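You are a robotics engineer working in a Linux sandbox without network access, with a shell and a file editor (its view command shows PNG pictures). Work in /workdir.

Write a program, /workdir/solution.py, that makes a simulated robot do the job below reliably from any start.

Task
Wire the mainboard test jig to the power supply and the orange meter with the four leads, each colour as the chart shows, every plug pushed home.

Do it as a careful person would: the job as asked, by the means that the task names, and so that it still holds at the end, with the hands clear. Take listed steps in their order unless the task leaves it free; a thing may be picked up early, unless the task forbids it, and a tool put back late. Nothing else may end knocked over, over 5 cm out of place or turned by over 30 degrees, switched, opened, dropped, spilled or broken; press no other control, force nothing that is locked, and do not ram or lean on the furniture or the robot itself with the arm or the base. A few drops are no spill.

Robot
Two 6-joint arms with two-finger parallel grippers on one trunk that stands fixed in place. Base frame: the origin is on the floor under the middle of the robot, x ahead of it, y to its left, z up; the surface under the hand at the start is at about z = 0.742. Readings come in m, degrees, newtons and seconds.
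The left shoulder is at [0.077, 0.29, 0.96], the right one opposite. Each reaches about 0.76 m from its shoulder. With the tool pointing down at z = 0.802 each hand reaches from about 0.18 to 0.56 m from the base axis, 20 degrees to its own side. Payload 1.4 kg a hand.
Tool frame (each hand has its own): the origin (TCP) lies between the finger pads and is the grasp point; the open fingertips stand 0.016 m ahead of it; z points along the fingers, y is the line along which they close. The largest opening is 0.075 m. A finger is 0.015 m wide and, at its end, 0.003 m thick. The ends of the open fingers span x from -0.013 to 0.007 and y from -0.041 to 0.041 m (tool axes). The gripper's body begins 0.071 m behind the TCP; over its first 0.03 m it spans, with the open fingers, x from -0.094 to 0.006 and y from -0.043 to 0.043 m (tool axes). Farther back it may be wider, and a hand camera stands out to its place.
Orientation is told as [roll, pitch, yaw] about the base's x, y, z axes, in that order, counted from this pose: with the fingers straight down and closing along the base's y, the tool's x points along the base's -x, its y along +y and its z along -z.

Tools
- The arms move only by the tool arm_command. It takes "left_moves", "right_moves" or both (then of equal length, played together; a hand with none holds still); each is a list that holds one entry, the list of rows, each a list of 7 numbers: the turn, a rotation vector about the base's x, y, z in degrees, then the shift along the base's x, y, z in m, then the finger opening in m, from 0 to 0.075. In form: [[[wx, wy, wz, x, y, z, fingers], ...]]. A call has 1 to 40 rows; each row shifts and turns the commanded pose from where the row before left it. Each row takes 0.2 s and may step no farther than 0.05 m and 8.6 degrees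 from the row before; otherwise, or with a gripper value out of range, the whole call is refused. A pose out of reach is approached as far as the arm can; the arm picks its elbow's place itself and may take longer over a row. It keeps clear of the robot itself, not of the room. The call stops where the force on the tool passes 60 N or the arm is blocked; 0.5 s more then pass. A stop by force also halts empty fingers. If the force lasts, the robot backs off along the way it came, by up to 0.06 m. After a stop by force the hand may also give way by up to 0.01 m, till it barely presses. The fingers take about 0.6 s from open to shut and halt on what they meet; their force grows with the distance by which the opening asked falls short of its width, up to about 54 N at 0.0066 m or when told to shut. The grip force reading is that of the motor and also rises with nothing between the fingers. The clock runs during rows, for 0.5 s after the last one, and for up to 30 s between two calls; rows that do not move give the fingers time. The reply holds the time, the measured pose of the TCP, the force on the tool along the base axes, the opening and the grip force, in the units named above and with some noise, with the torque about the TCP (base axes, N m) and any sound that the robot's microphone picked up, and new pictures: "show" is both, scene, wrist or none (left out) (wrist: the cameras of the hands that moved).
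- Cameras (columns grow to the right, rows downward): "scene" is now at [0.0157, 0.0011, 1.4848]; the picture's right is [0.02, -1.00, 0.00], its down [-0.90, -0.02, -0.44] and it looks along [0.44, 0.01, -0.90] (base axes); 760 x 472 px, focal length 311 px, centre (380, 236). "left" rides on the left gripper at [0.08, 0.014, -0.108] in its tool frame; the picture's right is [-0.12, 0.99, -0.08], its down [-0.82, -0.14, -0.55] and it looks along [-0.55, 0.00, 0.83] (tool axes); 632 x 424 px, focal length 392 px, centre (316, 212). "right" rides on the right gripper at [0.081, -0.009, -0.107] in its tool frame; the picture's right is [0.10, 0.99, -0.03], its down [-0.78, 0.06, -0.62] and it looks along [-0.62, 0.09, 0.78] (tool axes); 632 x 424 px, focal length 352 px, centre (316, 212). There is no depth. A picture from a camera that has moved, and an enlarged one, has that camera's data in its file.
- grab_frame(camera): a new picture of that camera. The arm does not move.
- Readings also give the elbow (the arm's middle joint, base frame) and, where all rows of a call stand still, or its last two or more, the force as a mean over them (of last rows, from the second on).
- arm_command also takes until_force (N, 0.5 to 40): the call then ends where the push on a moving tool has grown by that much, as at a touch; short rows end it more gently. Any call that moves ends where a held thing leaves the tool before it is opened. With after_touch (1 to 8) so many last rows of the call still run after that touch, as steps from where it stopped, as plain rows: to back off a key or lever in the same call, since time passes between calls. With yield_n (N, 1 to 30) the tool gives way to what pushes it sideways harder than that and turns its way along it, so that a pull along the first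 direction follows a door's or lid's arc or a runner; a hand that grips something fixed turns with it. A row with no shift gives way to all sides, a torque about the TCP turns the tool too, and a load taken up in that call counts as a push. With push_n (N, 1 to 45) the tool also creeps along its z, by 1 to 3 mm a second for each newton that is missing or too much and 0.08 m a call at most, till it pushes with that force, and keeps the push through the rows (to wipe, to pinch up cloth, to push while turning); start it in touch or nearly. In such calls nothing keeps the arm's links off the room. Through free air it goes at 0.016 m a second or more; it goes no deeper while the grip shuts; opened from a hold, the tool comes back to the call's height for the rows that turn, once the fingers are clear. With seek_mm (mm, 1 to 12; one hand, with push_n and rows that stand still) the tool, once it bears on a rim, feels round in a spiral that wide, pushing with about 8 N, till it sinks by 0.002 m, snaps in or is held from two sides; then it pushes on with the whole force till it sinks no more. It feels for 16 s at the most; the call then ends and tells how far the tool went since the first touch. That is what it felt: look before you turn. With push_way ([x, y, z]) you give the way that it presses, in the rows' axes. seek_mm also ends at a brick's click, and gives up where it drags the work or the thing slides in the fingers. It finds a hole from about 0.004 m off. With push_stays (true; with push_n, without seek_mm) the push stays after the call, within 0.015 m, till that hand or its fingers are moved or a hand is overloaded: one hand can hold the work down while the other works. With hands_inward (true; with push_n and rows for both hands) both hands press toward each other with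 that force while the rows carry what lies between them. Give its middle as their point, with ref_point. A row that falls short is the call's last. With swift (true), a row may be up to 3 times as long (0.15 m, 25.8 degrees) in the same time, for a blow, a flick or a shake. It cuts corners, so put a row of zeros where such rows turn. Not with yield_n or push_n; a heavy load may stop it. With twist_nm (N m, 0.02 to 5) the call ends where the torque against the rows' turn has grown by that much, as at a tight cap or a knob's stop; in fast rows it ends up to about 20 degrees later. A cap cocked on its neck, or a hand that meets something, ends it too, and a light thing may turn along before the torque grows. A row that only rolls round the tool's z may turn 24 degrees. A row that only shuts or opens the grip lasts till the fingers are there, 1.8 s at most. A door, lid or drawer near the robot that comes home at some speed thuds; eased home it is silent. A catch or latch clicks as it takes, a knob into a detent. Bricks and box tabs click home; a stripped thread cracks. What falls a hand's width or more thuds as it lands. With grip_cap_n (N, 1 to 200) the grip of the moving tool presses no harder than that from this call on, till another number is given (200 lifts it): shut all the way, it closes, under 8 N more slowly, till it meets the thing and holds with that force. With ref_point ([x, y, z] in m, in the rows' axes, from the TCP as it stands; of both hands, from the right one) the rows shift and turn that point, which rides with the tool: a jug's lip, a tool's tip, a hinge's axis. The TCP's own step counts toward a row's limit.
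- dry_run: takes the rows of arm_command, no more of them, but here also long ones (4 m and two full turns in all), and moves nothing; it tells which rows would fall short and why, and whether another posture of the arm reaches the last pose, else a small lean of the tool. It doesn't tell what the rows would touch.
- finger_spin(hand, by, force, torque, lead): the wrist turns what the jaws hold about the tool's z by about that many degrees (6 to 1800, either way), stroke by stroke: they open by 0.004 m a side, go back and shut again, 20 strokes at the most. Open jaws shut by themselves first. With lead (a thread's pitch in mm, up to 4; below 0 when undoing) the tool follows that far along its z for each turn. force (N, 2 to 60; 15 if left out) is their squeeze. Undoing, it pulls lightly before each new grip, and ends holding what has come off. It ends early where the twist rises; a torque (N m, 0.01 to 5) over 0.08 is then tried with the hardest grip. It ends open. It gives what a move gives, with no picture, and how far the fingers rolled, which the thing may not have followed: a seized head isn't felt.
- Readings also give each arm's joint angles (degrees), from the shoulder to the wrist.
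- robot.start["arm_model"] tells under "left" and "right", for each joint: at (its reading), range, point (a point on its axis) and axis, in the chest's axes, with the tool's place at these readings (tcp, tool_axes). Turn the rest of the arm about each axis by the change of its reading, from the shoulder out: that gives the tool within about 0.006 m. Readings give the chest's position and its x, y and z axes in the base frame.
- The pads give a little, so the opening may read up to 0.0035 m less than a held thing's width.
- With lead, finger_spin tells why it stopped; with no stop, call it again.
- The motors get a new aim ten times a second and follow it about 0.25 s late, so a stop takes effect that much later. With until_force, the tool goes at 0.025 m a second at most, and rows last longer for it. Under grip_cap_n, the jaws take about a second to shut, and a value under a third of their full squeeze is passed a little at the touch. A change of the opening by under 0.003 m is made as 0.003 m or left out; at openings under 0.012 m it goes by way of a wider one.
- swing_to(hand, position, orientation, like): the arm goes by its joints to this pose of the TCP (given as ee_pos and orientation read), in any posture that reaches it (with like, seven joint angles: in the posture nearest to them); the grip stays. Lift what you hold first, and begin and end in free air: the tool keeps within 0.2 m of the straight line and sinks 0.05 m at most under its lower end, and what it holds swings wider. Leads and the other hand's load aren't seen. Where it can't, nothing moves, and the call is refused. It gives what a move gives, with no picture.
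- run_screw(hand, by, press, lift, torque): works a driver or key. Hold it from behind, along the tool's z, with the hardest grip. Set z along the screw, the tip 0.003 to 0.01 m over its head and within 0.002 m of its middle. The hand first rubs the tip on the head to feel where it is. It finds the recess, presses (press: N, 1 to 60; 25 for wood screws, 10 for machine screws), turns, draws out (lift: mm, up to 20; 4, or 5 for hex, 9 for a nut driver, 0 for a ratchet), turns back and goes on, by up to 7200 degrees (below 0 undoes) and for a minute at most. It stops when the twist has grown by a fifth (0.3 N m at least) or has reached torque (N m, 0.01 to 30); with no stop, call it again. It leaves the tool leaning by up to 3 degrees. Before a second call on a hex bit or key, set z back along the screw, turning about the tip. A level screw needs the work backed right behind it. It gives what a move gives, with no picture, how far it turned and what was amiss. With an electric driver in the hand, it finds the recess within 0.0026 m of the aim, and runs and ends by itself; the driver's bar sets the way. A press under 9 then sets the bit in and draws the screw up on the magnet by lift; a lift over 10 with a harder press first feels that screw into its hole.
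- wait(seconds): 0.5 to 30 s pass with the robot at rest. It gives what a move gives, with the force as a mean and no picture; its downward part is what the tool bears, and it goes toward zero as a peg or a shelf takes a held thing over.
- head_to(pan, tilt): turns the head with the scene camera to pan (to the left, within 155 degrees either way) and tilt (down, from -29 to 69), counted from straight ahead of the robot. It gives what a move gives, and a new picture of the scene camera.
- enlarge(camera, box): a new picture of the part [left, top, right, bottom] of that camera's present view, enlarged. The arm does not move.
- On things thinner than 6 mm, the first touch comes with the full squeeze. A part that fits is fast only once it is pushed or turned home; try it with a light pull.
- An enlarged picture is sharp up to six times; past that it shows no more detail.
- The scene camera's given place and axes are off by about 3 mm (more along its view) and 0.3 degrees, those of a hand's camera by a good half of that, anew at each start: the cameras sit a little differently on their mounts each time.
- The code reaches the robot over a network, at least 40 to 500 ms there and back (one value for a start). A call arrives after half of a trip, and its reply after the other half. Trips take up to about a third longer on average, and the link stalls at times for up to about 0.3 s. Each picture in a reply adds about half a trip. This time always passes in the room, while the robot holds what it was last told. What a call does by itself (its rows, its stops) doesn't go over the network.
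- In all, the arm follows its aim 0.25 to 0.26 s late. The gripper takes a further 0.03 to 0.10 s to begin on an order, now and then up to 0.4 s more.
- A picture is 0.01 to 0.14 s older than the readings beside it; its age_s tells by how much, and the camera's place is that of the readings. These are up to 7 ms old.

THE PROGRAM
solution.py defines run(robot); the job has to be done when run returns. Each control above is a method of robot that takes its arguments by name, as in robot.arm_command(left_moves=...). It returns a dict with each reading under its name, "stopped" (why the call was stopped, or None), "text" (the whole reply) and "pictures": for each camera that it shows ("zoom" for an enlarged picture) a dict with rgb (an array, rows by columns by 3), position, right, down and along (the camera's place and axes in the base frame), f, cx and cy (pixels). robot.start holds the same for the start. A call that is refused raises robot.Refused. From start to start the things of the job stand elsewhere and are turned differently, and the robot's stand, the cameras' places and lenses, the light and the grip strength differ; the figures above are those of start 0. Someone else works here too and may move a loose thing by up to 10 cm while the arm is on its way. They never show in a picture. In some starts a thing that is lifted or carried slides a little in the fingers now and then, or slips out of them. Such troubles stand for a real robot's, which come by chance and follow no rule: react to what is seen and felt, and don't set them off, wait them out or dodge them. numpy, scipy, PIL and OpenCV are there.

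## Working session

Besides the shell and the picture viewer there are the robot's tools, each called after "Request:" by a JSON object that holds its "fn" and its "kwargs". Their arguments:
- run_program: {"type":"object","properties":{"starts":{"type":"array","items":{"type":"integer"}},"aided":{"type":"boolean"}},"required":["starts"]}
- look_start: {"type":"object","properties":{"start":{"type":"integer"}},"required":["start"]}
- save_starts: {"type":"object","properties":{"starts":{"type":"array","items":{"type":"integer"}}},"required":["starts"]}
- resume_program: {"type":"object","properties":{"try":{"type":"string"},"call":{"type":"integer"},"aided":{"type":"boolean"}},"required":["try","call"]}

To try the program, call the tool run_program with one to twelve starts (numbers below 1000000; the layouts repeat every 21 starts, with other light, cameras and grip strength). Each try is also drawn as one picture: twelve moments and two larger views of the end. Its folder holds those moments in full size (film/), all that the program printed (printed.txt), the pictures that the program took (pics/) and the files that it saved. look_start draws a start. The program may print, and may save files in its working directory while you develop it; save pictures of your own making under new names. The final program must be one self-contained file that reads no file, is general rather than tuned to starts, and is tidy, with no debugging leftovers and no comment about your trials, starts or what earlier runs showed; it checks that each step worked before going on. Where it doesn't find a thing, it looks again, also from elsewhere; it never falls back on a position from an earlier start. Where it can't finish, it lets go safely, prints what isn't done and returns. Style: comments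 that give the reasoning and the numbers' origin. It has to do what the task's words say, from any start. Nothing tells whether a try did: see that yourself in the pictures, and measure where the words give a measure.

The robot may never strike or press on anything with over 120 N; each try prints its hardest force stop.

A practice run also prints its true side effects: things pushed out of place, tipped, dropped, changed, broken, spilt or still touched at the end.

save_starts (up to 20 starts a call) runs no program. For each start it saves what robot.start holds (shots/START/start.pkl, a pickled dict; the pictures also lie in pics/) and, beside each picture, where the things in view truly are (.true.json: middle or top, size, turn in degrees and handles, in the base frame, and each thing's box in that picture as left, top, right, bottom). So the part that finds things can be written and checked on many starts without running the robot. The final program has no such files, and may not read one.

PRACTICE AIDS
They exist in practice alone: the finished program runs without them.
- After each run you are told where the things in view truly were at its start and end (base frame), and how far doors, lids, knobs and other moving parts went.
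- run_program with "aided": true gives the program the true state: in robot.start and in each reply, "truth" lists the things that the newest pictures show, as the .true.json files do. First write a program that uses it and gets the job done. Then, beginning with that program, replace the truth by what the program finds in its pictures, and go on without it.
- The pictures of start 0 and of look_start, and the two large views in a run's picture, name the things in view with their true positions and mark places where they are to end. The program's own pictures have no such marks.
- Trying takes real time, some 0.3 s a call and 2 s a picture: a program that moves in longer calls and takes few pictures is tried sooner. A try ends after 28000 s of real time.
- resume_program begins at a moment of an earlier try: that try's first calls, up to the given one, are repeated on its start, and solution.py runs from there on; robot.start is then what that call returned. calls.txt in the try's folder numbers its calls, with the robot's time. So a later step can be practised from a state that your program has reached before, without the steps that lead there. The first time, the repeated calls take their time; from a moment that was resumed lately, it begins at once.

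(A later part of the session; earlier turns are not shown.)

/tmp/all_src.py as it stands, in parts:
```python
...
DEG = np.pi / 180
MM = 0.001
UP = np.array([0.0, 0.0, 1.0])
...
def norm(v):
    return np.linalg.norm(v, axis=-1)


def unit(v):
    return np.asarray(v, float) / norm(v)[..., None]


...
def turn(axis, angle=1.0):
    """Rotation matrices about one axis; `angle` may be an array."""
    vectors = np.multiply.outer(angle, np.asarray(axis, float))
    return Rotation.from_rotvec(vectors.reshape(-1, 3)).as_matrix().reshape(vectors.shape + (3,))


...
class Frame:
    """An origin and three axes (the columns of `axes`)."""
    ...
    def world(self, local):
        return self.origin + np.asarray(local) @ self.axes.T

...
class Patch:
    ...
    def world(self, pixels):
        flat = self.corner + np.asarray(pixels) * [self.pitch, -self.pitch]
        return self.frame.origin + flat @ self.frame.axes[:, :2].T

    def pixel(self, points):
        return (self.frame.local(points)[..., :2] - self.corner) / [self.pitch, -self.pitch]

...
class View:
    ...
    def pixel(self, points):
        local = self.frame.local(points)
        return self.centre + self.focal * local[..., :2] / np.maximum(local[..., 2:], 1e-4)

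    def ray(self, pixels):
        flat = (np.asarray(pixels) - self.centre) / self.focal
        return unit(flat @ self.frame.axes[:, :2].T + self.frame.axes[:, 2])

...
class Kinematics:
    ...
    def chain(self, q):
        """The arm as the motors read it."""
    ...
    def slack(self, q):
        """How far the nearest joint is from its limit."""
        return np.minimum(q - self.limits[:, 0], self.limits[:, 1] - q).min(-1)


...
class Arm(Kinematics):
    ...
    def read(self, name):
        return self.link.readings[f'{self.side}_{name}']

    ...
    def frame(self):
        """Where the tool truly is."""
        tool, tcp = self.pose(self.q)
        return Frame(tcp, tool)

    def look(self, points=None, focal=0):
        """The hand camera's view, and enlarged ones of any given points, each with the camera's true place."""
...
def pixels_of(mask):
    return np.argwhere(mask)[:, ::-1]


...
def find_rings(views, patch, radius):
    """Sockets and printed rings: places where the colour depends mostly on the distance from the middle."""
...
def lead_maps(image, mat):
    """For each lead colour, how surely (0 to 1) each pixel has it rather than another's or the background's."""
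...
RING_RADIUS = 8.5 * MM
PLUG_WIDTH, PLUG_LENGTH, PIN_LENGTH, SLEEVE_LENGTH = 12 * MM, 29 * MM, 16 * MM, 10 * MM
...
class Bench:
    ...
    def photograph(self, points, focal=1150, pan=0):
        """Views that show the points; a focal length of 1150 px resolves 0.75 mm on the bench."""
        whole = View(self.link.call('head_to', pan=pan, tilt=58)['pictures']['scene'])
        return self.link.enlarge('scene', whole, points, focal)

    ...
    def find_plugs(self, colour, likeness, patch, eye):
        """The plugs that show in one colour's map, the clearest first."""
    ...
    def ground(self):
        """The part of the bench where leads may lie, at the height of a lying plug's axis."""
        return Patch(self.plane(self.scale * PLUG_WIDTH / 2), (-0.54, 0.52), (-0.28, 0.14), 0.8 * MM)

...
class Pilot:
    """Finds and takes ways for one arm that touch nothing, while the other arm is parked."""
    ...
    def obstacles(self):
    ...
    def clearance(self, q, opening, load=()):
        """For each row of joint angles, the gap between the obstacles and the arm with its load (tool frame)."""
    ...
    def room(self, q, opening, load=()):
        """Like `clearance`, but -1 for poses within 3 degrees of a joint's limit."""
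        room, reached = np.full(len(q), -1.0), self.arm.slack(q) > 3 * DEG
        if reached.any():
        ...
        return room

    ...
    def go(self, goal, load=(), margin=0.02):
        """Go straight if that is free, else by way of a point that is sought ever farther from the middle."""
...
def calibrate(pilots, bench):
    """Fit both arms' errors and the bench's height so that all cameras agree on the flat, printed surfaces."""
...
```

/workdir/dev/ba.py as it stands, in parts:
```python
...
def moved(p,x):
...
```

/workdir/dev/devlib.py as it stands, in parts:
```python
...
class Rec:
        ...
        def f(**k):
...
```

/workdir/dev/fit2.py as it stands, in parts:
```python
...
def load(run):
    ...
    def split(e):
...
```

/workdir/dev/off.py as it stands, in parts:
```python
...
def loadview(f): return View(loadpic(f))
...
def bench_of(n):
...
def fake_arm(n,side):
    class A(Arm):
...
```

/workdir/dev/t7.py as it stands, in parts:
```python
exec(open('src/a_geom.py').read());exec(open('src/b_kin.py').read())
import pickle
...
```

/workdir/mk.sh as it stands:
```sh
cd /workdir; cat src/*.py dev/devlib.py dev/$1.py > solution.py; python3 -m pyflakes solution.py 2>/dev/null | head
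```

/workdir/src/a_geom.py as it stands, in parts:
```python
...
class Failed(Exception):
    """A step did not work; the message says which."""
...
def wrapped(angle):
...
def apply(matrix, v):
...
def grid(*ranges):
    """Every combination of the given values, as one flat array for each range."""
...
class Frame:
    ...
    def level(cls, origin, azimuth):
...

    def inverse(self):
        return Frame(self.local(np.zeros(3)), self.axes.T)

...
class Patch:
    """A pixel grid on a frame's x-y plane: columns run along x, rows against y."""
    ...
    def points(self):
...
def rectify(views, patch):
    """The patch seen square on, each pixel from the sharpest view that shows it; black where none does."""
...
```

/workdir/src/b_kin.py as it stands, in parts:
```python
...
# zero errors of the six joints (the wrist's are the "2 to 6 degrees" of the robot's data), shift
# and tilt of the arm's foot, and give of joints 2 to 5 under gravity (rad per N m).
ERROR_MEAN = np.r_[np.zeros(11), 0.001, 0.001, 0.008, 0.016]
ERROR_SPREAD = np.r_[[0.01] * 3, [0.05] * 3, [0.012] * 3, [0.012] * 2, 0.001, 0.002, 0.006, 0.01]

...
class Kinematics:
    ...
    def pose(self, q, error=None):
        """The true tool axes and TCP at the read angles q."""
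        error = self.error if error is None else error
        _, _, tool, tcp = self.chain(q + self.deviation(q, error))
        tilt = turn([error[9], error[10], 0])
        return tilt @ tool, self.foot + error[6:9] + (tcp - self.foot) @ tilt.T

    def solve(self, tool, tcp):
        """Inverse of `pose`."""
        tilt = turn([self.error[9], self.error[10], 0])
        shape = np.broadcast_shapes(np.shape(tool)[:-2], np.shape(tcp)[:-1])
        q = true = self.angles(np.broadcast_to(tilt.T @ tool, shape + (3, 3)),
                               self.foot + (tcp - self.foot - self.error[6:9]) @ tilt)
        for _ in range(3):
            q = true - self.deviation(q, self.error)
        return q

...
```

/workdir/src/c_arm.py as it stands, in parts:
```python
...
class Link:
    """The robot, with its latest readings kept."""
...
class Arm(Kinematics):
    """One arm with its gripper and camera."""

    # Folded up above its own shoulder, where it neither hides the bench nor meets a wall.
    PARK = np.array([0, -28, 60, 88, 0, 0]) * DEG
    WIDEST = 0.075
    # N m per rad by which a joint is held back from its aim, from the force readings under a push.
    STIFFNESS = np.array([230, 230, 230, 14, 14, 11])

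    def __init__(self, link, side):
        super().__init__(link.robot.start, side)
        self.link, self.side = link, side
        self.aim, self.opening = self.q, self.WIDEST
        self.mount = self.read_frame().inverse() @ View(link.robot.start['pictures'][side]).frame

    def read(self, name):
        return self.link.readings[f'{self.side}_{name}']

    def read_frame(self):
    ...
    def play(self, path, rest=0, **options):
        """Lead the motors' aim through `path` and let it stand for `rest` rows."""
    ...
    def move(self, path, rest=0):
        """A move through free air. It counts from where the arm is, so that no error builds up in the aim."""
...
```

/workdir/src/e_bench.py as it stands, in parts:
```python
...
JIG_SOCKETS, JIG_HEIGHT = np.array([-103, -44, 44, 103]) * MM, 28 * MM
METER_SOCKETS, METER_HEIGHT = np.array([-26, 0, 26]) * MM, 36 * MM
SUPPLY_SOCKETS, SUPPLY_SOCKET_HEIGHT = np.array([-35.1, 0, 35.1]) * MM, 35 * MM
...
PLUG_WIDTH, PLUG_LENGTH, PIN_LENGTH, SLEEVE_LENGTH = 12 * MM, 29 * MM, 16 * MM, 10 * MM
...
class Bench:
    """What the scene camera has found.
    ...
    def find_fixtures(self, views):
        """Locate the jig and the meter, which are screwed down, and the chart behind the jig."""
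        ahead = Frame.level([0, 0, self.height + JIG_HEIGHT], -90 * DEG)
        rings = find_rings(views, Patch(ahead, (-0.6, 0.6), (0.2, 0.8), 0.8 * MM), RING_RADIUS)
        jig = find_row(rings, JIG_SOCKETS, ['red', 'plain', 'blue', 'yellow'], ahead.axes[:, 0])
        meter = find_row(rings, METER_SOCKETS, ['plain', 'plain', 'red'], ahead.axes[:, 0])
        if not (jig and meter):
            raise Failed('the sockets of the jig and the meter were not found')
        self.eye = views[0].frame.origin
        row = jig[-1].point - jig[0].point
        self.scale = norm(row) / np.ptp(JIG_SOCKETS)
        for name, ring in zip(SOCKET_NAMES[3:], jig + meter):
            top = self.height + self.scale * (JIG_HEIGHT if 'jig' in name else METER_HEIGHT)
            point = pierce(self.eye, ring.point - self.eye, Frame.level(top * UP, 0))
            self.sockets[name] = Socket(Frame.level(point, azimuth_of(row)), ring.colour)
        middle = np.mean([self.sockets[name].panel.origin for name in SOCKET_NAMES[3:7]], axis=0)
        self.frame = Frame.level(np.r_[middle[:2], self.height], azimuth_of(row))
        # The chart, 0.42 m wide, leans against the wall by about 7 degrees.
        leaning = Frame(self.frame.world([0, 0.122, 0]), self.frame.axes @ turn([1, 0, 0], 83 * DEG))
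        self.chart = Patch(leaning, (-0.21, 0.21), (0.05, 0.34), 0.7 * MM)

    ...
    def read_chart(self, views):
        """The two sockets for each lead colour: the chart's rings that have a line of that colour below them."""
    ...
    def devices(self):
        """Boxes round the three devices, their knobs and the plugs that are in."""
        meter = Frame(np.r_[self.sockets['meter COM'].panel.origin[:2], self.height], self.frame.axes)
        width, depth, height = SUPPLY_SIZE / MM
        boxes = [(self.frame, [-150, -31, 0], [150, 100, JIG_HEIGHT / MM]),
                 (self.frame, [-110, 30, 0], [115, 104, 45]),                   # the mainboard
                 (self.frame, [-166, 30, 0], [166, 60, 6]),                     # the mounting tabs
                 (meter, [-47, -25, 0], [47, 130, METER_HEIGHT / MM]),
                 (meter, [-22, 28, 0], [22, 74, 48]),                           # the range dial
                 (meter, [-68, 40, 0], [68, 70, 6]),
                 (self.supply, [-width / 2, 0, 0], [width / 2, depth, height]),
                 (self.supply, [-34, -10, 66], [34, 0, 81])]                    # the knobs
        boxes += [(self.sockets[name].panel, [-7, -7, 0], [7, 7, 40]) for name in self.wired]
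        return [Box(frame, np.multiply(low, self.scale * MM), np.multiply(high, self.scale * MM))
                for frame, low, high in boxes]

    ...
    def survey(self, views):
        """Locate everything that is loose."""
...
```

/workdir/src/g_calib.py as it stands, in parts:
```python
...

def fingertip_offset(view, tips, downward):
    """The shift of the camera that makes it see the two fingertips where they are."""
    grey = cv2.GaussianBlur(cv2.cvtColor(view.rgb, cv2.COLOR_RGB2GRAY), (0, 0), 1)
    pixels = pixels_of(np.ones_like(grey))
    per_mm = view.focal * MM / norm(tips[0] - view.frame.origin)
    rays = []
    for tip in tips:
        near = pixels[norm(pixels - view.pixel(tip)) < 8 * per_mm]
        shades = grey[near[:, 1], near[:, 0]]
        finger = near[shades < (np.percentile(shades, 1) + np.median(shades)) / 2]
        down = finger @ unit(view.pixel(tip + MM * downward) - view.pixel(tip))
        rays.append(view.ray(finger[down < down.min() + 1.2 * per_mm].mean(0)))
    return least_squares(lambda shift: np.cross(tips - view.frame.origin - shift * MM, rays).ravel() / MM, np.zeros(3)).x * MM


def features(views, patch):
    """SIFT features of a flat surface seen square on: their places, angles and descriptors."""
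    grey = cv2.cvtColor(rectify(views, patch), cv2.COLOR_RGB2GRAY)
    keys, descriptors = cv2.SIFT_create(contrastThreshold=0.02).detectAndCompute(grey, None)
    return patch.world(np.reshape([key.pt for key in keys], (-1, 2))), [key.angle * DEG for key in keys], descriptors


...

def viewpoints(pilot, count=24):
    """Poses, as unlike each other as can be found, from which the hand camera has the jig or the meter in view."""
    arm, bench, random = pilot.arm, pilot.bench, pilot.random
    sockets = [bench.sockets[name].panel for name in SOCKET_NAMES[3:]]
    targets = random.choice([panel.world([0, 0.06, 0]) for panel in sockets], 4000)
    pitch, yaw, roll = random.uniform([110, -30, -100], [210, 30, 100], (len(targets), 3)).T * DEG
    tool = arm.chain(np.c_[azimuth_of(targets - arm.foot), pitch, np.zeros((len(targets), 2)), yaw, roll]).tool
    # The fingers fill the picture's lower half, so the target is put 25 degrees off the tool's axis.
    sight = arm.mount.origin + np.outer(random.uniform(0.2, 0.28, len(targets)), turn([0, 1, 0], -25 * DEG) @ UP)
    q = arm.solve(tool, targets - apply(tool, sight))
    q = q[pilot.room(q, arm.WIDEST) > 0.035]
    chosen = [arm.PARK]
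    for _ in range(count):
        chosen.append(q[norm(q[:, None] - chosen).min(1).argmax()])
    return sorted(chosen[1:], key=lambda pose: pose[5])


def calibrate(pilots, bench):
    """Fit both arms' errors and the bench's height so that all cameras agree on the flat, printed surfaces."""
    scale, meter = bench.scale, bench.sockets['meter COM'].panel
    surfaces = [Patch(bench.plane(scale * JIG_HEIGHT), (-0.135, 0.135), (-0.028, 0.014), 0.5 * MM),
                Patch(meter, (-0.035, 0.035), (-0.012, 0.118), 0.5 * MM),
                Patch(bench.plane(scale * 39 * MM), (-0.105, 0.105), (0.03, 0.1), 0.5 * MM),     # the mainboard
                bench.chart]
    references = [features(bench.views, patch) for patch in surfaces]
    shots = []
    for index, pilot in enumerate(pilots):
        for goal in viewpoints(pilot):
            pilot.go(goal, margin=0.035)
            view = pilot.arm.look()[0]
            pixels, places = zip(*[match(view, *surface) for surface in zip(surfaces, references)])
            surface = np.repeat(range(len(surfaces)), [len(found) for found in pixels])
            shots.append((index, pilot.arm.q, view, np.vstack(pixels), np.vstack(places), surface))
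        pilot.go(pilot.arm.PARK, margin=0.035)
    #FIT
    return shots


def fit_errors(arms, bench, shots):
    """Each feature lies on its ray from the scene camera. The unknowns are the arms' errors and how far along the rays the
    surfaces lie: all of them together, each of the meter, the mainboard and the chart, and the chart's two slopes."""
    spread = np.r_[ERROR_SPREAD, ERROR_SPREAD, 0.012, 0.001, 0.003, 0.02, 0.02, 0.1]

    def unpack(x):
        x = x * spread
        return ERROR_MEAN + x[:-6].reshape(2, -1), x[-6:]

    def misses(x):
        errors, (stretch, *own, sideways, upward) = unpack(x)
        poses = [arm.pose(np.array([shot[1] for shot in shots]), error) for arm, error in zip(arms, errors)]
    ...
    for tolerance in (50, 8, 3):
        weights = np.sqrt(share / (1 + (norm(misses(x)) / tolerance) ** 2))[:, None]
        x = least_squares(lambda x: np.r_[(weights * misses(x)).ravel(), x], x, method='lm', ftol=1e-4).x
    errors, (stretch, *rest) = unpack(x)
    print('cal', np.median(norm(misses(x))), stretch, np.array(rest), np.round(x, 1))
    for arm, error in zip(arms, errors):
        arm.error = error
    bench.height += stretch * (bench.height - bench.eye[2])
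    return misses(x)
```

View /workdir/view/a.png

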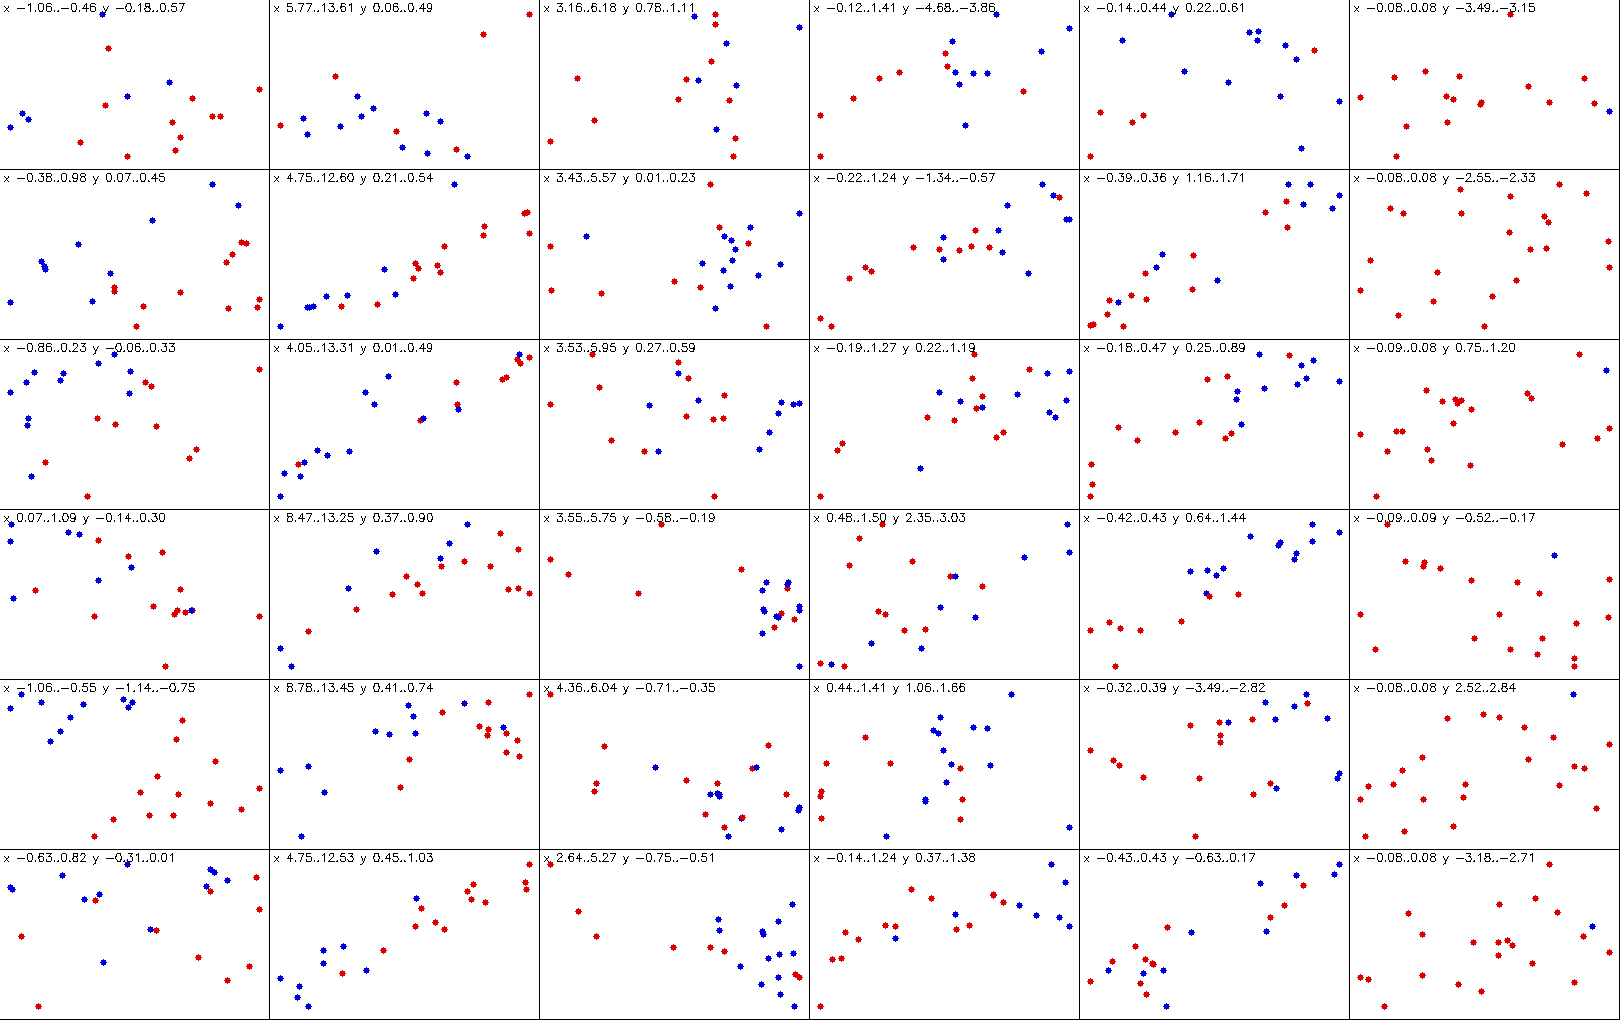

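```bash
cd /workdir && python3 - <<'EOF'
s=open('src/e_bench.py').read()
s=s.replace("np.array([-26, 0, 26]) * MM, 36 * MM","np.array([-26, 0, 26]) * MM, 32 * MM").replace("[0, 0.122, 0]","[0, 0.126, 0]").replace("83 * DEG","82.5 * DEG").replace("[115, 104, 45]","[115, 104, 42]")
open('src/e_bench.py','w').write(s)
s=open('src/g_calib.py').read()
s=s.replace('scale * 39 * MM','scale * 35 * MM').replace('count=24','count=14').replace('''    #FIT
    return shots
''','''    fit_errors([pilot.arm for pilot in pilots], bench, shots)
''').replace("0.012, 0.001, 0.003, 0.02, 0.02, 0.1]","0.012, 0.003, 0.003, 0.02, 0.02, 0.05]").replace('''    return misses(x)

''','''
''')
i=s.index('def fingertip_offset');j=s.index('def features')
s=s[:i]+'''def calibrate_mount(arm):
    """Shift the hand camera's place so that it sees the open fingertips, dark against the wall, where they are."""
    tool = arm.frame()
    # A tip's rounded end lies 1.6 mm outside the pad's face.
    tips = tool.world([[5 * MM, side * (arm.read('grip_width') / 2 + 1.6 * MM), 16 * MM] for side in (-1, 1)])
    rays = []
    for tip in tips:
        view = arm.look(tip, 1200)[-1]
        grey = cv2.GaussianBlur(cv2.cvtColor(view.rgb, cv2.COLOR_RGB2GRAY), (0, 0), 1)
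        per_mm = view.focal * MM / norm(tip - view.frame.origin)
        near = pixels_of(np.ones_like(grey))
        near = near[norm(near - view.pixel(tip)) < 8 * per_mm]
        shades = grey[near[:, 1], near[:, 0]]
        finger = near[shades <= (np.percentile(shades, 1) + np.median(shades)) / 2]
        from_end = finger @ unit(view.pixel(tip - MM * tool.axes[:, 0]) - view.pixel(tip))
        rays.append(view.ray(finger[from_end < from_end.min() + 1.2 * per_mm].mean(0)))
    shift = least_squares(lambda x: np.cross((tips - view.frame.origin) / MM - x, rays).ravel(), np.zeros(3)).x * MM
    print('mount', shift @ tool.axes * 1e3)
    if norm(shift) < 12 * MM:       # more than that is no mounting error but something dark behind the fingers
        arm.mount = Frame(arm.mount.origin + shift @ tool.axes, arm.mount.axes)


'''+s[j:]
open('src/g_calib.py','w').write(s)
s=open('src/b_kin.py').read()
s=s.replace('''# and tilt of the arm's foot, and give of joints 2 to 5 under gravity (rad per N m).
ERROR_MEAN = np.r_[np.zeros(11), 0.001, 0.001, 0.008, 0.016]
ERROR_SPREAD = np.r_[[0.01] * 3, [0.05] * 3, [0.012] * 3, [0.012] * 2, 0.001, 0.002, 0.006, 0.01]''','''# and tilt of the arm's foot, give of joints 2 to 5 under gravity (rad per N m), and shift of the hand.
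ERROR_MEAN = np.r_[np.zeros(11), 0.001, 0.0005, 0.007, 0.014, np.zeros(3)]
ERROR_SPREAD = np.r_[[0.01] * 3, [0.05] * 3, [0.012] * 5, 0.0005, 0.001, 0.003, 0.005, [0.002] * 3]''').replace("(tcp - self.foot) @ tilt.T","(tcp + tool @ error[15:] - self.foot) @ tilt.T").replace("(tcp - self.foot - self.error[6:9]) @ tilt","(tcp - tool @ self.error[15:] - self.foot - self.error[6:9]) @ tilt")
open('src/b_kin.py','w').write(s)
EOF
cat > src/h_hold.py <<'EOF'
# ---------------------------------------------------------------- ways of holding and inserting a plug

def hold(lean, back, camera_ahead, thickness):
    """The tool's frame within that of a thing lying on the bench (x toward its pin, z up).

    The fingers lean toward the pin, and their tips rest on the bench `back` behind the thing's middle."""
    axes = turn([0, 1, 0], -lean) @ np.diag([1.0, -1, -1] if camera_ahead else [-1.0, 1, -1])
    tips = np.array([[-5.5, 0, 16], [6, 0, 16]]) * MM @ axes.T
    return Frame([-back - tips[:, 0].mean(), 0, -tips[:, 2].min() - thickness / 2], axes)


EOF
cat >> dev/off.py <<'EOF'
def bench_any(n):
    if n!=10: return bench_of(n or 21)[0]
    V=[loadview(f) for f in sorted(glob.glob(f'/workdir/runs/021_start10/pics/*.png'))[3:12]]
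    b=Bench(None);b.height=0.741;b.find_fixtures(V);b.wiring=b.read_chart(V);b.survey(V);return b
def benches():
    if not os.path.exists('/tmp/benches.pkl'):
        B=[bench_any(n) for n in range(11)]
        for b in B: b.views=None
        pickle.dump(B,open('/tmp/benches.pkl','wb'))
    return pickle.load(open('/tmp/benches.pkl','rb'))
EOF
cat > /tmp/t.py <<'EOF'
exec(open('/workdir/dev/off.py').read())
def best(p,name,H,hover=0.008):
    b=p.bench;pn=b.sockets[name].panel;rolls=np.arange(-180,180,7.5)*DEG
    ax=pn.axes@turn(UP,rolls)@np.array([[0,0,-1.],[-1,0,0],[0,1,0]]).T
    rooms=[]
    for out in (0,PIN_LENGTH+hover):
        q=p.arm.solve(ax@H.axes,pn.world([0,0,out+b.scale*PLUG_LENGTH/2])+ax@H.origin);rooms.append(p.room(q,0.014))
    r=np.min(rooms,0);i=np.argmax(np.minimum(r,0.003)-1e-4*np.abs(q[:,4]));return r[i],np.degrees(rolls[i]),np.degrees(q[i])
for n,b in enumerate(benches()):
    P={s:Pilot(fake_arm(n,s),b) for s in('left','right')}
    used=sum(b.wiring.values(),[]);o=''
    for name in used:
        b.wired={k:'x' for k in used if k!=name and ('supply' in name or 'supply' not in k)}
        if 'supply' not in name:
            o+=' '+name.split()[1]+':'+'/'.join('%.0f(%.0f)'%(r[0]*1e3,r[2][4]) if r[0]>-.01 else '-' for r in [best(p,name,hold(29*DEG,0,True,0.012)) for p in P.values()])
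        else:
            print(n,name,*['%s%s%d:%.0f(r%.0f,%.0f)'%(s[0],'BA'[ca],l,r[0]*1e3,r[1],r[2][4]) for s,p in P.items() for ca,l in[(0,50),(0,45),(0,38),(0,30),(0,15),(0,0),(1,29),(1,15)] for r in [best(p,name,hold(l*DEG,0.004,ca,0.012))] if r[0]>-0.003])
    print(n,o)
EOF
python3 /tmp/t.py
```

```text
0 supply + lB50:2(r-68,-76) lB45:3(r-30,-49) lB38:5(r-45,-57) lB30:2(r-60,-61) lA15:1(r-68,-47) rB50:2(r-53,27) rB45:5(r-68,16) rB38:3(r-68,6) rB30:2(r-60,-2) rA15:5(r-45,-6)
0 supply - lB50:-1(r-53,-64) lB45:1(r-15,-27) lB38:4(r45,49) lB30:4(r68,71)
0  19:4(-2)/9(7) GND:9(-0)/9(1) REF:3(-0)/9(-0) COM:8(-0)/4(-4) TEST:9(-14)/9(1) V:-/4(-9)
1 supply + lB50:8(r-38,1) lB45:4(r-30,2) lB38:4(r-45,-20) lB30:4(r-68,-47)
1 supply - lB50:5(r-45,7) lB45:4(r30,52) lB38:4(r45,55)
1  19:8(-3)/8(7) GND:8(-3)/8(3) REF:8(4)/8(-4) COM:7(-0)/3(11) TEST:8(-2)/8(-1) V:1(22)/4(-2)
2 supply + lB50:8(r-38,-3) lB45:3(r-30,-1) lB38:5(r-45,-23) lB30:4(r-68,-51)
2 supply - lB50:5(r-45,4) lB45:3(r30,52) lB38:5(r45,55) lB30:1(r53,53)
2  19:9(-2)/9(7) GND:9(-1)/9(2) REF:9(-3)/9(4) COM:8(1)/4(11) TEST:9(-1)/9(-2) V:1(-39)/5(-1)
3 supply + lB50:10(r-45,16) lB45:9(r-45,8) lB38:4(r-45,-1) lB30:2(r-60,-23) lA29:4(r45,42) lA15:3(r45,31)
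3 supply - lB50:5(r-45,24) lB45:4(r30,52) lB38:-0(r38,49) lA29:4(r-45,7) lA15:8(r30,25)
3  19:8(-1)/8(6) GND:8(1)/8(1) REF:8(1)/8(1) COM:-/3(1) TEST:8(-4)/8(3) V:-/4(-3)
4 supply + lB50:5(r45,-17) lB45:4(r-30,-53) lB38:-2(r-30,-47) lA29:-2(r53,3) lA15:-3(r68,30) rB50:6(r-30,-1) rB45:4(r-30,-5) rB38:0(r-45,-23)
4 supply - lB50:12(r53,-4) lB45:9(r45,-2) lB38:4(r45,7) lB30:4(r68,32) rB50:5(r-38,0) rB45:4(r30,48)
4  19:8(1)/8(3) GND:8(-4)/8(-3) REF:8(-3)/8(4) COM:-/4(-3) TEST:8(-7)/8(4) V:-/4(-18)
5 supply + lB50:4(r38,10) lB45:4(r-30,-48) lB38:-0(r-38,-51) rB50:8(r-45,5) rB45:6(r-45,-1) rB38:-0(r-38,-3)
5 supply - lB50:5(r15,-0) lB45:4(r30,18) lB38:4(r45,38) lB30:3(r68,63) rA15:-2(r-68,-34)
5  19:8(2)/8(12) GND:8(3)/8(8) REF:8(1)/8(1) COM:6(-3)/3(16) TEST:8(4)/8(-4) V:1(27)/4(3)
6 supply + lB50:9(r-38,11) lB45:10(r-45,-2) lB38:5(r-45,-11) lB30:2(r-60,-33) lB15:-3(r-68,-55)
6 supply - lB50:5(r-45,17) lB45:7(r38,56) lB38:5(r45,53) lA29:6(r45,43)
6  19:9(-1)/9(4) GND:9(-1)/9(-0) REF:9(-3)/9(1) COM:8(1)/4(9) TEST:9(-1)/9(4) V:2(-40)/6(-3)
7 supply + lB50:5(r45,-5) lB45:3(r-30,-51) rB50:6(r-30,0) rB45:3(r-30,-4) rB38:-2(r-38,-15)
7 supply - lB50:9(r38,-1) lB45:7(r38,4) lB38:5(r45,17) lB30:5(r68,41) lB15:-3(r68,56) rB50:5(r-45,-3) rB45:2(r-7,19)
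7  19:9(0)/9(2) GND:9(3)/9(-3) REF:9(3)/9(4) COM:-/5(-4) TEST:9(-1)/9(-3) V:-/3(1)
8 supply + lB45:-2(r-53,-58) lB38:5(r-45,-52) lB30:0(r-53,-49) lA29:1(r-45,-38) lA15:8(r-38,-27)
8 supply -
8  19:3(3)/9(-0) GND:9(-7)/9(3) REF:3(-8)/9(3) COM:9(2)/5(1) TEST:9(-22)/9(-3) V:1(9)/4(-10)
9 supply + lB50:5(r7,-3) lB45:4(r-30,-38) lB38:4(r-45,-52) lB30:2(r-60,-65) rB50:9(r-60,20) rB45:11(r-60,14) rB38:8(r-60,4) rB30:2(r-60,-6) rA29:3(r-45,7) rA15:11(r-53,-13)
9 supply - lB50:5(r0,-1) lB45:4(r30,29) lB38:4(r45,46) lB30:3(r68,69) rB50:5(r-45,28) rB45:-1(r-45,22) rA29:3(r-45,10) rA15:8(r-38,-3)
9  19:8(4)/8(12) GND:8(-2)/8(7) REF:8(-2)/8(-2) COM:-/3(3) TEST:8(2)/8(-0) V:-/3(-2)
10 supply + lB50:5(r-22,-50) lB45:2(r-22,-45) lA29:-1(r38,-33) lA15:8(r38,-14) rB50:4(r15,2) rB45:2(r7,-3)
10 supply - lB50:4(r-15,-50) lB45:7(r38,-45) lB38:7(r53,-34) lB30:1(r53,-20) lA29:5(r-30,-27) lA15:12(r53,-14) rB50:5(r7,1) rB45:2(r7,2)
10  19:9(0)/9(4) GND:9(2)/9(-1) REF:4(1)/9(-3) COM:9(1)/4(-3) TEST:9(-12)/9(-1) V:-/4(-7)
```

```bash
cd /workdir && sed -i '/^for n,b in enumerate/,$d' /tmp/t.py && cp /tmp/t.py /tmp/best.py && cat >> /tmp/t.py <<'EOF'
b=benches()[8];p=Pilot(fake_arm(8,'left'),b);name='supply -';b.wired={};pn=b.sockets[name].panel;print(pn.origin,pn.axes[:,2])
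OB=p.obstacles()
for ca in(0,1):
    for l in (range(-20,56,10) if not ca else range(-40,31,10)):
        H=hold(l*DEG,0.004,ca,0.012);r=best(p,name,H,0.005);w=[]
        if r[0]>-1:
            for i,o in enumerate(OB):
                p.obstacles=lambda:[o];c=p.clearance(np.radians(r[2])[None],0.014)[0]
                if c<0: w.append((i,round(c*1e3)))
            p.obstacles=lambda:OB
        print('BA'[ca],l,round(r[0]*1e3),r[1].round(),r[2].round(),w)
EOF
python3 /tmp/t.py
```

```text
[0.2429 0.4261 0.7835] [-0.683  -0.7304  0.    ]
B -20 -20 68.0 [65. 57. 95. 87. 46. 59.] [(6, -17), (8, -3)]
B -10 -12 75.0 [71. 60. 98. 88. 53. 67.] [(6, -7), (8, -4), (13, 0)]
B 0 -18 45.0 [ 66.  25. 125.  48.  42.  26.] [(6, -14), (13, -12)]
B 10 -17 38.0 [ 65.  11. 137.  33.  39.  16.] [(6, -13), (13, -14), (15, -13)]
B 20 -25 0.0 [ 30. -12. 148.  24.  -6. -16.] [(6, -16), (7, -1), (13, -10), (15, -19)]
B 30 -16 -82.0 [-14.  66.  99.  93. -59. -83.] [(6, -1), (7, -1), (8, -8), (13, -8)]
B 40 -33 -82.0 [-19.  65. 105.  88. -64. -83.] [(8, -9), (13, -33), (15, -4)]
B 50 -51 -90.0 [-24.  73. 105.  92. -69. -90.] [(8, -19), (13, -51), (15, -27)]
A -40 -1000 -158.0 [ 24. 124.  32. 158.  -1.  32.] []
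A -30 -15 75.0 [  75.   61.  100.   94.   30. -105.] [(13, -15)]
A -20 -26 -60.0 [  1.  50. 100.  91. -19. 112.] [(6, -26), (7, -5)]
A -10 -11 -60.0 [ -4.  47. 106.  85. -24. 110.] [(6, -9)]
A 0 -2 -60.0 [ -9.  44. 113.  78. -29. 108.] []
A 10 -3 -68.0 [-16.  51. 114.  78. -35. 102.] [(13, -3)]
A 20 -14 -82.0 [-23.  66. 109.  86. -40.  93.] [(8, -14), (13, -12)]
A 30 -24 -90.0 [-28.  73. 110.  88. -45.  90.] [(0, -11), (8, -19), (13, -24)]
```

```bash
cd /workdir && python3 - <<'EOF'
s=open('src/c_arm.py').read()
s=s.rstrip('\n')+'''

    def reach(self, frame):
        return self.solve(frame.axes, frame.origin)

    def settle(self, frame):
        """Bring the tool to rest exactly at a nearby pose, and keep the bias of the aim that this takes.

        A dying swing leaves each joint in the middle of its friction and play; what remains is sag."""
        goal = self.reach(frame)
        self.bias = self.aim - self.q
        self.play([goal + self.bias])
        for _ in range(3):
            self.play(goal + self.bias + np.outer([1, 1, -0.8, -0.8, 0.6, 0.6, -0.45, -0.45, 0.3, -0.2, 0], self.SWING))
            miss = goal - self.q
            print('   settle', np.degrees(miss).round(2), ((frame.origin - self.frame().origin) * 1e3).round(1))
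            if norm(frame.origin - self.frame().origin) < 0.6 * MM and np.abs(miss).max() < 0.5 * DEG:
                break
            self.bias = self.bias + miss

    def press(self, frames, force=np.zeros(3), at=np.zeros(3), rest=1):
        """After `settle`, lead the tool through poses while it presses with `force` at the tool's point `at`.

        The joints are springs, so each is aimed beyond its pose by the torque needed over its stiffness."""
        q = np.array([self.reach(frame) for frame in frames])
        joints, axes, tool, tcp = self.chain(q)
        torques = np.cross(axes, (tcp + tool @ at)[:, None] - joints) @ force
        return self.play(q + self.bias + torques / self.STIFFNESS, rest)

    def grip(self, opening):
        self.opening = opening
        self.play([self.aim], rest=1)
        return self.read('grip_width')


'''
s=s.replace('''    STIFFNESS = np.array([230, 230, 230, 14, 14, 11])
''','''    STIFFNESS = np.array([230, 230, 230, 14, 14, 11])
    # About twice what friction holds each joint back by; the signs make the swings cancel at the fingertips.
    SWING = np.array([0.6, 0.6, -0.6, 1.4, 0.9, 0.9]) * DEG
''').replace("self.aim, self.opening = self.q, self.WIDEST","self.aim, self.bias, self.opening = self.q, np.zeros(6), self.WIDEST")
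open('src/c_arm.py','w').write(s)
s=open('src/a_geom.py').read()
s=s.replace('''    def inverse(self):''','''    def moved(self, shift):
        return Frame(self.origin + shift, self.axes)

    def inverse(self):''')
open('src/a_geom.py','w').write(s)
EOF
cat > src/h_hold.py <<'EOF'
# ---------------------------------------------------------------- ways of holding and inserting a plug

JAW_GAP = 26 * MM           # the opening round a 12 mm plug: more than the arm errs by, and little room is taken

# `pin` is the frame of a plug that is home: its origin is the body's middle, and x points into the socket.
Insertion = namedtuple('Insertion', 'cost pilot hold pin')


def hold_at(lean, camera_ahead, back, thickness):
    """The tool's frame within that of a thing that lies on the bench (x toward its pin, z up).

    The fingers lean toward the pin, and their tips rest on the bench, `back` behind the thing's middle."""
    axes = turn([0, 1, 0], -lean) @ np.diag([1.0, -1, -1] if camera_ahead else [-1.0, 1, -1])
    tips = np.array([[-5.5, 0, 16], [6, 0, 16]]) * MM @ axes.T
    return Frame([-back - tips[:, 0].mean(), 0, -tips[:, 2].min() - thickness / 2], axes)


def insertions(pilot, name):
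    """For each hold with which this arm can bring a plug home in the socket, the best roll about the pin."""
    bench, panel = pilot.bench, pilot.bench.sockets[name].panel
    # Leaning farther, the gripper's heel (29 degrees) or its camera (50) would meet the bench at the pick.
    leans = [(29, True)]
    if 'supply' in name:
        leans += [(lean, True) for lean in range(0, 29, 5)] + [(lean, False) for lean in range(25, 51, 5)]
    rolls = np.arange(-180, 180, 4) * DEG
    pins = panel.axes @ turn(UP, rolls) @ np.transpose([[0, 0, -1], [-1, 0, 0], [0, 1, 0]])
    home = panel.world(bench.scale * PLUG_LENGTH / 2 * UP)
    options = []
    for lean, camera_ahead in leans:
        hold = hold_at(lean * DEG, camera_ahead, (4 if 'supply' in name else 1) * MM, bench.scale * PLUG_WIDTH)
        poses = [pilot.arm.solve(pins @ hold.axes, home + pins @ (hold.origin - [out, 0, 0]))
                 for out in (0, PIN_LENGTH + 8 * MM)]
        room = np.min([pilot.room(q, PLUG_WIDTH + 3 * MM) for q in poses], axis=0)
        # Wanted are room, joints that can be aimed 20 degrees farther for the push, and a straight wrist.
        cost = (np.maximum(8 * MM - room, 0) / (6 * MM)) ** 2 + poses[0][:, 4] ** 2
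        cost += (np.maximum(20 * DEG - pilot.arm.slack(poses[0]), 0) / (8 * DEG)) ** 2
        if 'supply' in name:        # the camera should face the panel
            cost += 0.5 * rolls ** 2 + 1.5 * camera_ahead
        best = cost.argmin()
        if room[best] > -4 * MM:
            options.append(Insertion(cost[best], pilot, hold, Frame(home, pins[best])))
    return options


EOF
cat > src/i_skill.py <<'EOF'
# ---------------------------------------------------------------- handling

def look_again(pilot, plug, grasp):
    """The plug as the hand camera sees it from straight above, which also shows whether it was moved."""
    arm, bench = pilot.arm, pilot.bench
    side, lean = grid(np.arange(-180, 180, 10) * DEG, np.array([29, 15, 0]) * DEG)
    tool = turn(UP, side) @ turn([0, 1, 0], -lean) @ np.diag([1.0, -1, -1])
    q = arm.solve(tool, plug.middle - tool @ (arm.mount.origin + 0.2 * turn([0, 1, 0], -26 * DEG) @ UP))
    cost = norm(q - arm.reach(grasp)) - 3 * lean + 100 * np.maximum(0.01 - pilot.room(q, 0.06), 0)
    arm.opening = 0.06
    pilot.go(q[cost.argmin()])
    view = arm.look()[0]
    patch = Patch(Frame.level(plug.middle, plug.azimuth), (-0.05, 0.05), (-0.04, 0.04), 0.8 * MM)
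    image = rectify([view], patch)
    # The cameras' colour casts differ; the same ground in both pictures tells by how much.
    shown = image.any(-1)
    gain = np.median(image[shown] / (rectify(bench.views, patch)[shown] + 1.0), axis=0)
    likeness = lead_maps(image, bench.mat * gain)[plug.colour] * shown
    for seen in bench.find_plugs(plug.colour, likeness, patch, view.frame.origin):
        print('  again', ((seen.middle - plug.middle) * 1e3).round(1), round(wrapped(seen.azimuth - plug.azimuth) / DEG, 1), round(seen.score, 2))
        if norm(seen.middle - plug.middle) < 12 * MM and abs(wrapped(seen.azimuth - plug.azimuth)) < 15 * DEG:
            return seen
    raise Failed(f'the {plug.colour} plug is not where it was')


def pick(pilot, grasp, widths):
    """Set the fingertips on the bench, which fixes the height of the grip, shut them and lift."""
    arm = pilot.arm
    arm.opening = JAW_GAP
    pilot.go(arm.reach(grasp.moved(0.04 * UP)))
    arm.settle(grasp.moved(0.02 * UP))
    arm.press([grasp.moved(height * UP) for height in (0.01, 0.003, 0)], -4 * UP)
    print('  touch', ((arm.frame().origin - grasp.origin) * 1e3).round(1), arm.read('wrist_force'))
    width = arm.grip(0)
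    print('  grip', width, ((arm.frame().origin - grasp.origin) * 1e3).round(1), arm.read('wrist_force'))
    if not widths[0] < width < widths[1]:
        arm.grip(JAW_GAP)
    arm.press([grasp.moved(height * UP) for height in (0.01, 0.025, 0.045)])
    if arm.opening:
        raise Failed(f'the fingers shut on {width / MM:.1f} mm')


def sight_socket(insertion, name, load):
    """The socket's hole as the hand camera sees it, from a pose as near to the insertion's as shows it well."""
    pilot = insertion.pilot
    arm, bench, socket = pilot.arm, pilot.bench, pilot.bench.sockets[name]
    turns = pilot.random.normal(0, 1, (3000, 3)) * pilot.random.uniform(0, 0.9, (3000, 1))
    tool = Rotation.from_rotvec(turns).as_matrix() @ (insertion.pin @ insertion.hold).axes
    # 21 degrees off the tool's axis and 8 to one side, the view passes both the picture's edge and the held plug.
    aside = pilot.random.choice([-8, 8], len(tool)) * DEG
    sight = turn([0, 1, 0], -21 * DEG) @ turn([1, 0, 0], aside) @ UP
    distance = pilot.random.uniform(0.16, 0.26, len(tool))
    q = arm.solve(tool, socket.panel.origin - apply(tool, arm.mount.origin * [1, 0, 1] + distance[:, None] * sight))
    squareness = -apply(tool, sight) @ socket.panel.axes[:, 2]
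    cost = norm(turns) + 2 * distance + 10 * np.maximum(0.45 - squareness, 0) - 0.5 * squareness
    cost += 100 * np.maximum(0.012 - pilot.room(q, PLUG_WIDTH, load), 0)
    patch = Patch(socket.panel, (-0.02, 0.02), (-0.02, 0.02), 0.4 * MM)
    for _ in range(2):
        best = cost.argmin()
        pilot.go(q[best], load)
        views = arm.look(socket.panel.origin, 1200)
        for ring in find_rings(views, patch, bench.scale * RING_RADIUS):
            miss, ray = ring.point - socket.panel.origin, unit(ring.point - views[0].frame.origin)
            print('  ring', ring.colour, round(ring.score, 2), (miss * 1e3).round(1), ((miss - ray * (miss @ ray)) * 1e3).round(1))
            if ring.colour == socket.colour and ring.score > 0.45 and norm(miss) < 12 * MM:
                return ring.point - ray * (miss @ ray)      # along the ray the picture tells nothing
        cost[aside == aside[best]] += 1
    raise Failed(f'the socket {name} was not seen where it had been')


EOF
cat > dev/devlib.py <<'EOF'

import pickle,time,sys,types
np.set_printoptions(precision=4,suppress=True,linewidth=250,legacy='1.25')
class Rec:
    def __init__(s,robot): s.r=robot; s.log=[('start',{},s.strip(robot.start))]; s.Refused=robot.Refused; s.start=robot.start; s.last=robot.start
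    def strip(s,r):
        r=dict(r); r['pictures']={c:{k:v for k,v in p.items() if k!='rgb'} for c,p in r.get('pictures',{}).items()}; return r
    def __getattr__(s,n):
        if n.startswith('__'): raise AttributeError(n)
        def f(**k):
            r=getattr(s.r,n)(**k); s.log.append((n,k,s.strip(r))); s.last=r
            return r
        return f
    def save(s): pickle.dump(s.log,open('log.pkl','wb'))
def _mod():
    m=types.ModuleType('solmod'); m.__dict__.update(globals()); m.__name__='solmod'; sys.modules['solmod']=m
    for v in list(globals().values()):
        if isinstance(v,type) and v.__module__==__name__: v.__module__='solmod'
    Link.__getstate__=lambda s:{'x':0}
def keep(rb,name,state):
    _mod(); pickle.dump(state,open(name+'.pkl','wb')); print('KEPT',name,'at call',len(rb.log)-1)
def back(rb,path):
    _mod(); st=pickle.load(open(path,'rb')); st[0].robot=rb; st[0].readings=rb.start; return st
def true_plug(rb,near,cam='scene'):
    T=[t for t in rb.last.get('truth',[]) if 'plug' in t['name']]
    return min(T,key=lambda t:norm(t['centre']-near)) if T else None
def prepare(rb):
    link=Link(rb);arms=[Arm(link,s) for s in('left','right')]
    for a in arms: a.move([Arm.PARK],rest=2); calibrate_mount(a)
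    b=Bench(link)
    V=b.photograph(np.transpose(grid(np.arange(0.2,0.76,0.05),np.arange(-0.55,0.56,0.05),[b.height])))
    b.find_fixtures(V); V+=b.photograph(b.chart.points()[::50,::50],700)
    b.wiring=b.read_chart(V); b.survey(V); P=[Pilot(a,b) for a in arms]
    calibrate(P,b); b.find_fixtures(V); b.survey(b.photograph(b.ground().points()[::50,::50])); print(b.height,b.scale)
    return link,b,P
EOF
cat > dev/d3.py <<'EOF'
def run(robot):
    rb=Rec(robot)
    keep(rb,'ready',prepare(rb))
    print(' '*3000)
EOF
bash mk.sh d3
```

```text
(no output)
```

Request:
{"fn": "run_program", "kwargs": {"starts": [3], "aided": true}}

```text
start 3: the program ran to its end; ended at 226 s after 85 calls; force stops 0; side effects: none; picture: runs/023_start3/film.png
truly, at the start (base frame, m): red patch lead middle [0.358, -0.001, 0.744]; red banana plug middle [0.31, 0.224, 0.745], turned -7.0 degrees; red banana plug middle [0.417, -0.227, 0.745], turned 9.0 degrees; yellow patch lead middle [0.37, -0.036, 0.744]; yellow banana plug middle [0.421, 0.184, 0.745], turned -37.0 degrees; yellow banana plug middle [0.335, -0.264, 0.745], turned -14.0 degrees; black patch lead middle [0.364, 0.175, 0.742]; black banana plug middle [0.392, 0.41, 0.745], turned -7.0 degrees; black banana plug middle [0.336, -0.059, 0.745], turned -7.0 degrees; blue patch lead middle [0.368, -0.174, 0.744]; blue banana plug middle [0.35, 0.06, 0.749], turned 12.0 degrees; blue banana plug middle [0.366, -0.41, 0.745], turned 0.0 degrees; orange meter middle [0.532, -0.305, 0.757], turned -92.0 degrees; small power supply middle [0.543, 0.281, 0.8], turned -132.0 degrees
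truly, at the end (base frame, m): red patch lead middle [0.358, -0.001, 0.744]; red banana plug middle [0.31, 0.224, 0.745], turned -7.0 degrees; red banana plug middle [0.417, -0.227, 0.745], turned 9.0 degrees; yellow patch lead middle [0.37, -0.036, 0.744]; yellow banana plug middle [0.421, 0.184, 0.745], turned -37.0 degrees; yellow banana plug middle [0.335, -0.264, 0.745], turned -14.0 degrees; black patch lead middle [0.364, 0.175, 0.742]; black banana plug middle [0.392, 0.41, 0.745], turned -7.0 degrees; black banana plug middle [0.336, -0.059, 0.745], turned -7.0 degrees; blue patch lead middle [0.368, -0.174, 0.744]; blue banana plug middle [0.35, 0.06, 0.749], turned 12.0 degrees; blue banana plug middle [0.366, -0.41, 0.745], turned 0.0 degrees; door lever middle [0.132, 0.645, 1.02], turned to -0.0 degrees (shut 0.0, open 40.0)
truly, parts that move: door lever turns from 0 (shut) to 40 (open) degrees: -0 at the start, -0 to -0 on the way, -0 at the end
```

```bash
cd /workdir && cat > p.sh <<'EOF'
R=$(ls -dt /workdir/runs/* | head -1); echo $R; cut -c1-${W:-250} $R/printed.txt | grep -v '^ *$'
EOF
W=500 bash p.sh; tail -1 $(ls -dt runs/* | head -1)/calls.txt; ls -la $(ls -dt runs/* | head -1)
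```

```text
/workdir/runs/023_start3
mount [-3.1227 -1.4903  4.2425]
mount [0.6869 0.5542 1.9053]
cal 0.9616875724763616 0.0015653756427916718 [ 0.0017  0.0003 -0.0007  0.0053  0.001 ] [ 0.3  0.7  0.   0.5  0.5 -0.1  1.1  0.   0.1  1.1 -1.3 -2.1  1.1 -1.2 -0.7  1.3  0.2 -1.4  1.1 -0.  -0.3  0.6  1.2  0.3  0.9  0.2 -0.1  0.1 -0.7 -0.6  0.1  0.  -0.7  1.2  0.  -1.6  0.1  0.6  0.1 -0.   0.3  0. ]
0.7408259682679063 0.967312634200574
KEPT ready at call 85
85 226.3 s enlarge
total 19708
drwxr-xr-x  4 agent agent     4096 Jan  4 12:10 .
drwxr-xr-x 40 agent agent     4096 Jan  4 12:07 ..
-rw-r--r--  1 agent agent     1779 Jan  1  1970 calls.txt
drwxr-xr-x  2 agent agent     4096 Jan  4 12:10 film
-rw-r--r--  1 agent agent  1395084 Jan  1  1970 film.png
drwxr-xr-x  2 agent agent     4096 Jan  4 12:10 pics
-rw-r--r--  1 agent agent     3420 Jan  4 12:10 printed.txt
-rw-r--r--  1 agent agent 18701709 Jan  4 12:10 ready.pkl
-rw-r--r--  1 agent agent    57175 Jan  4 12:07 solution.py
```

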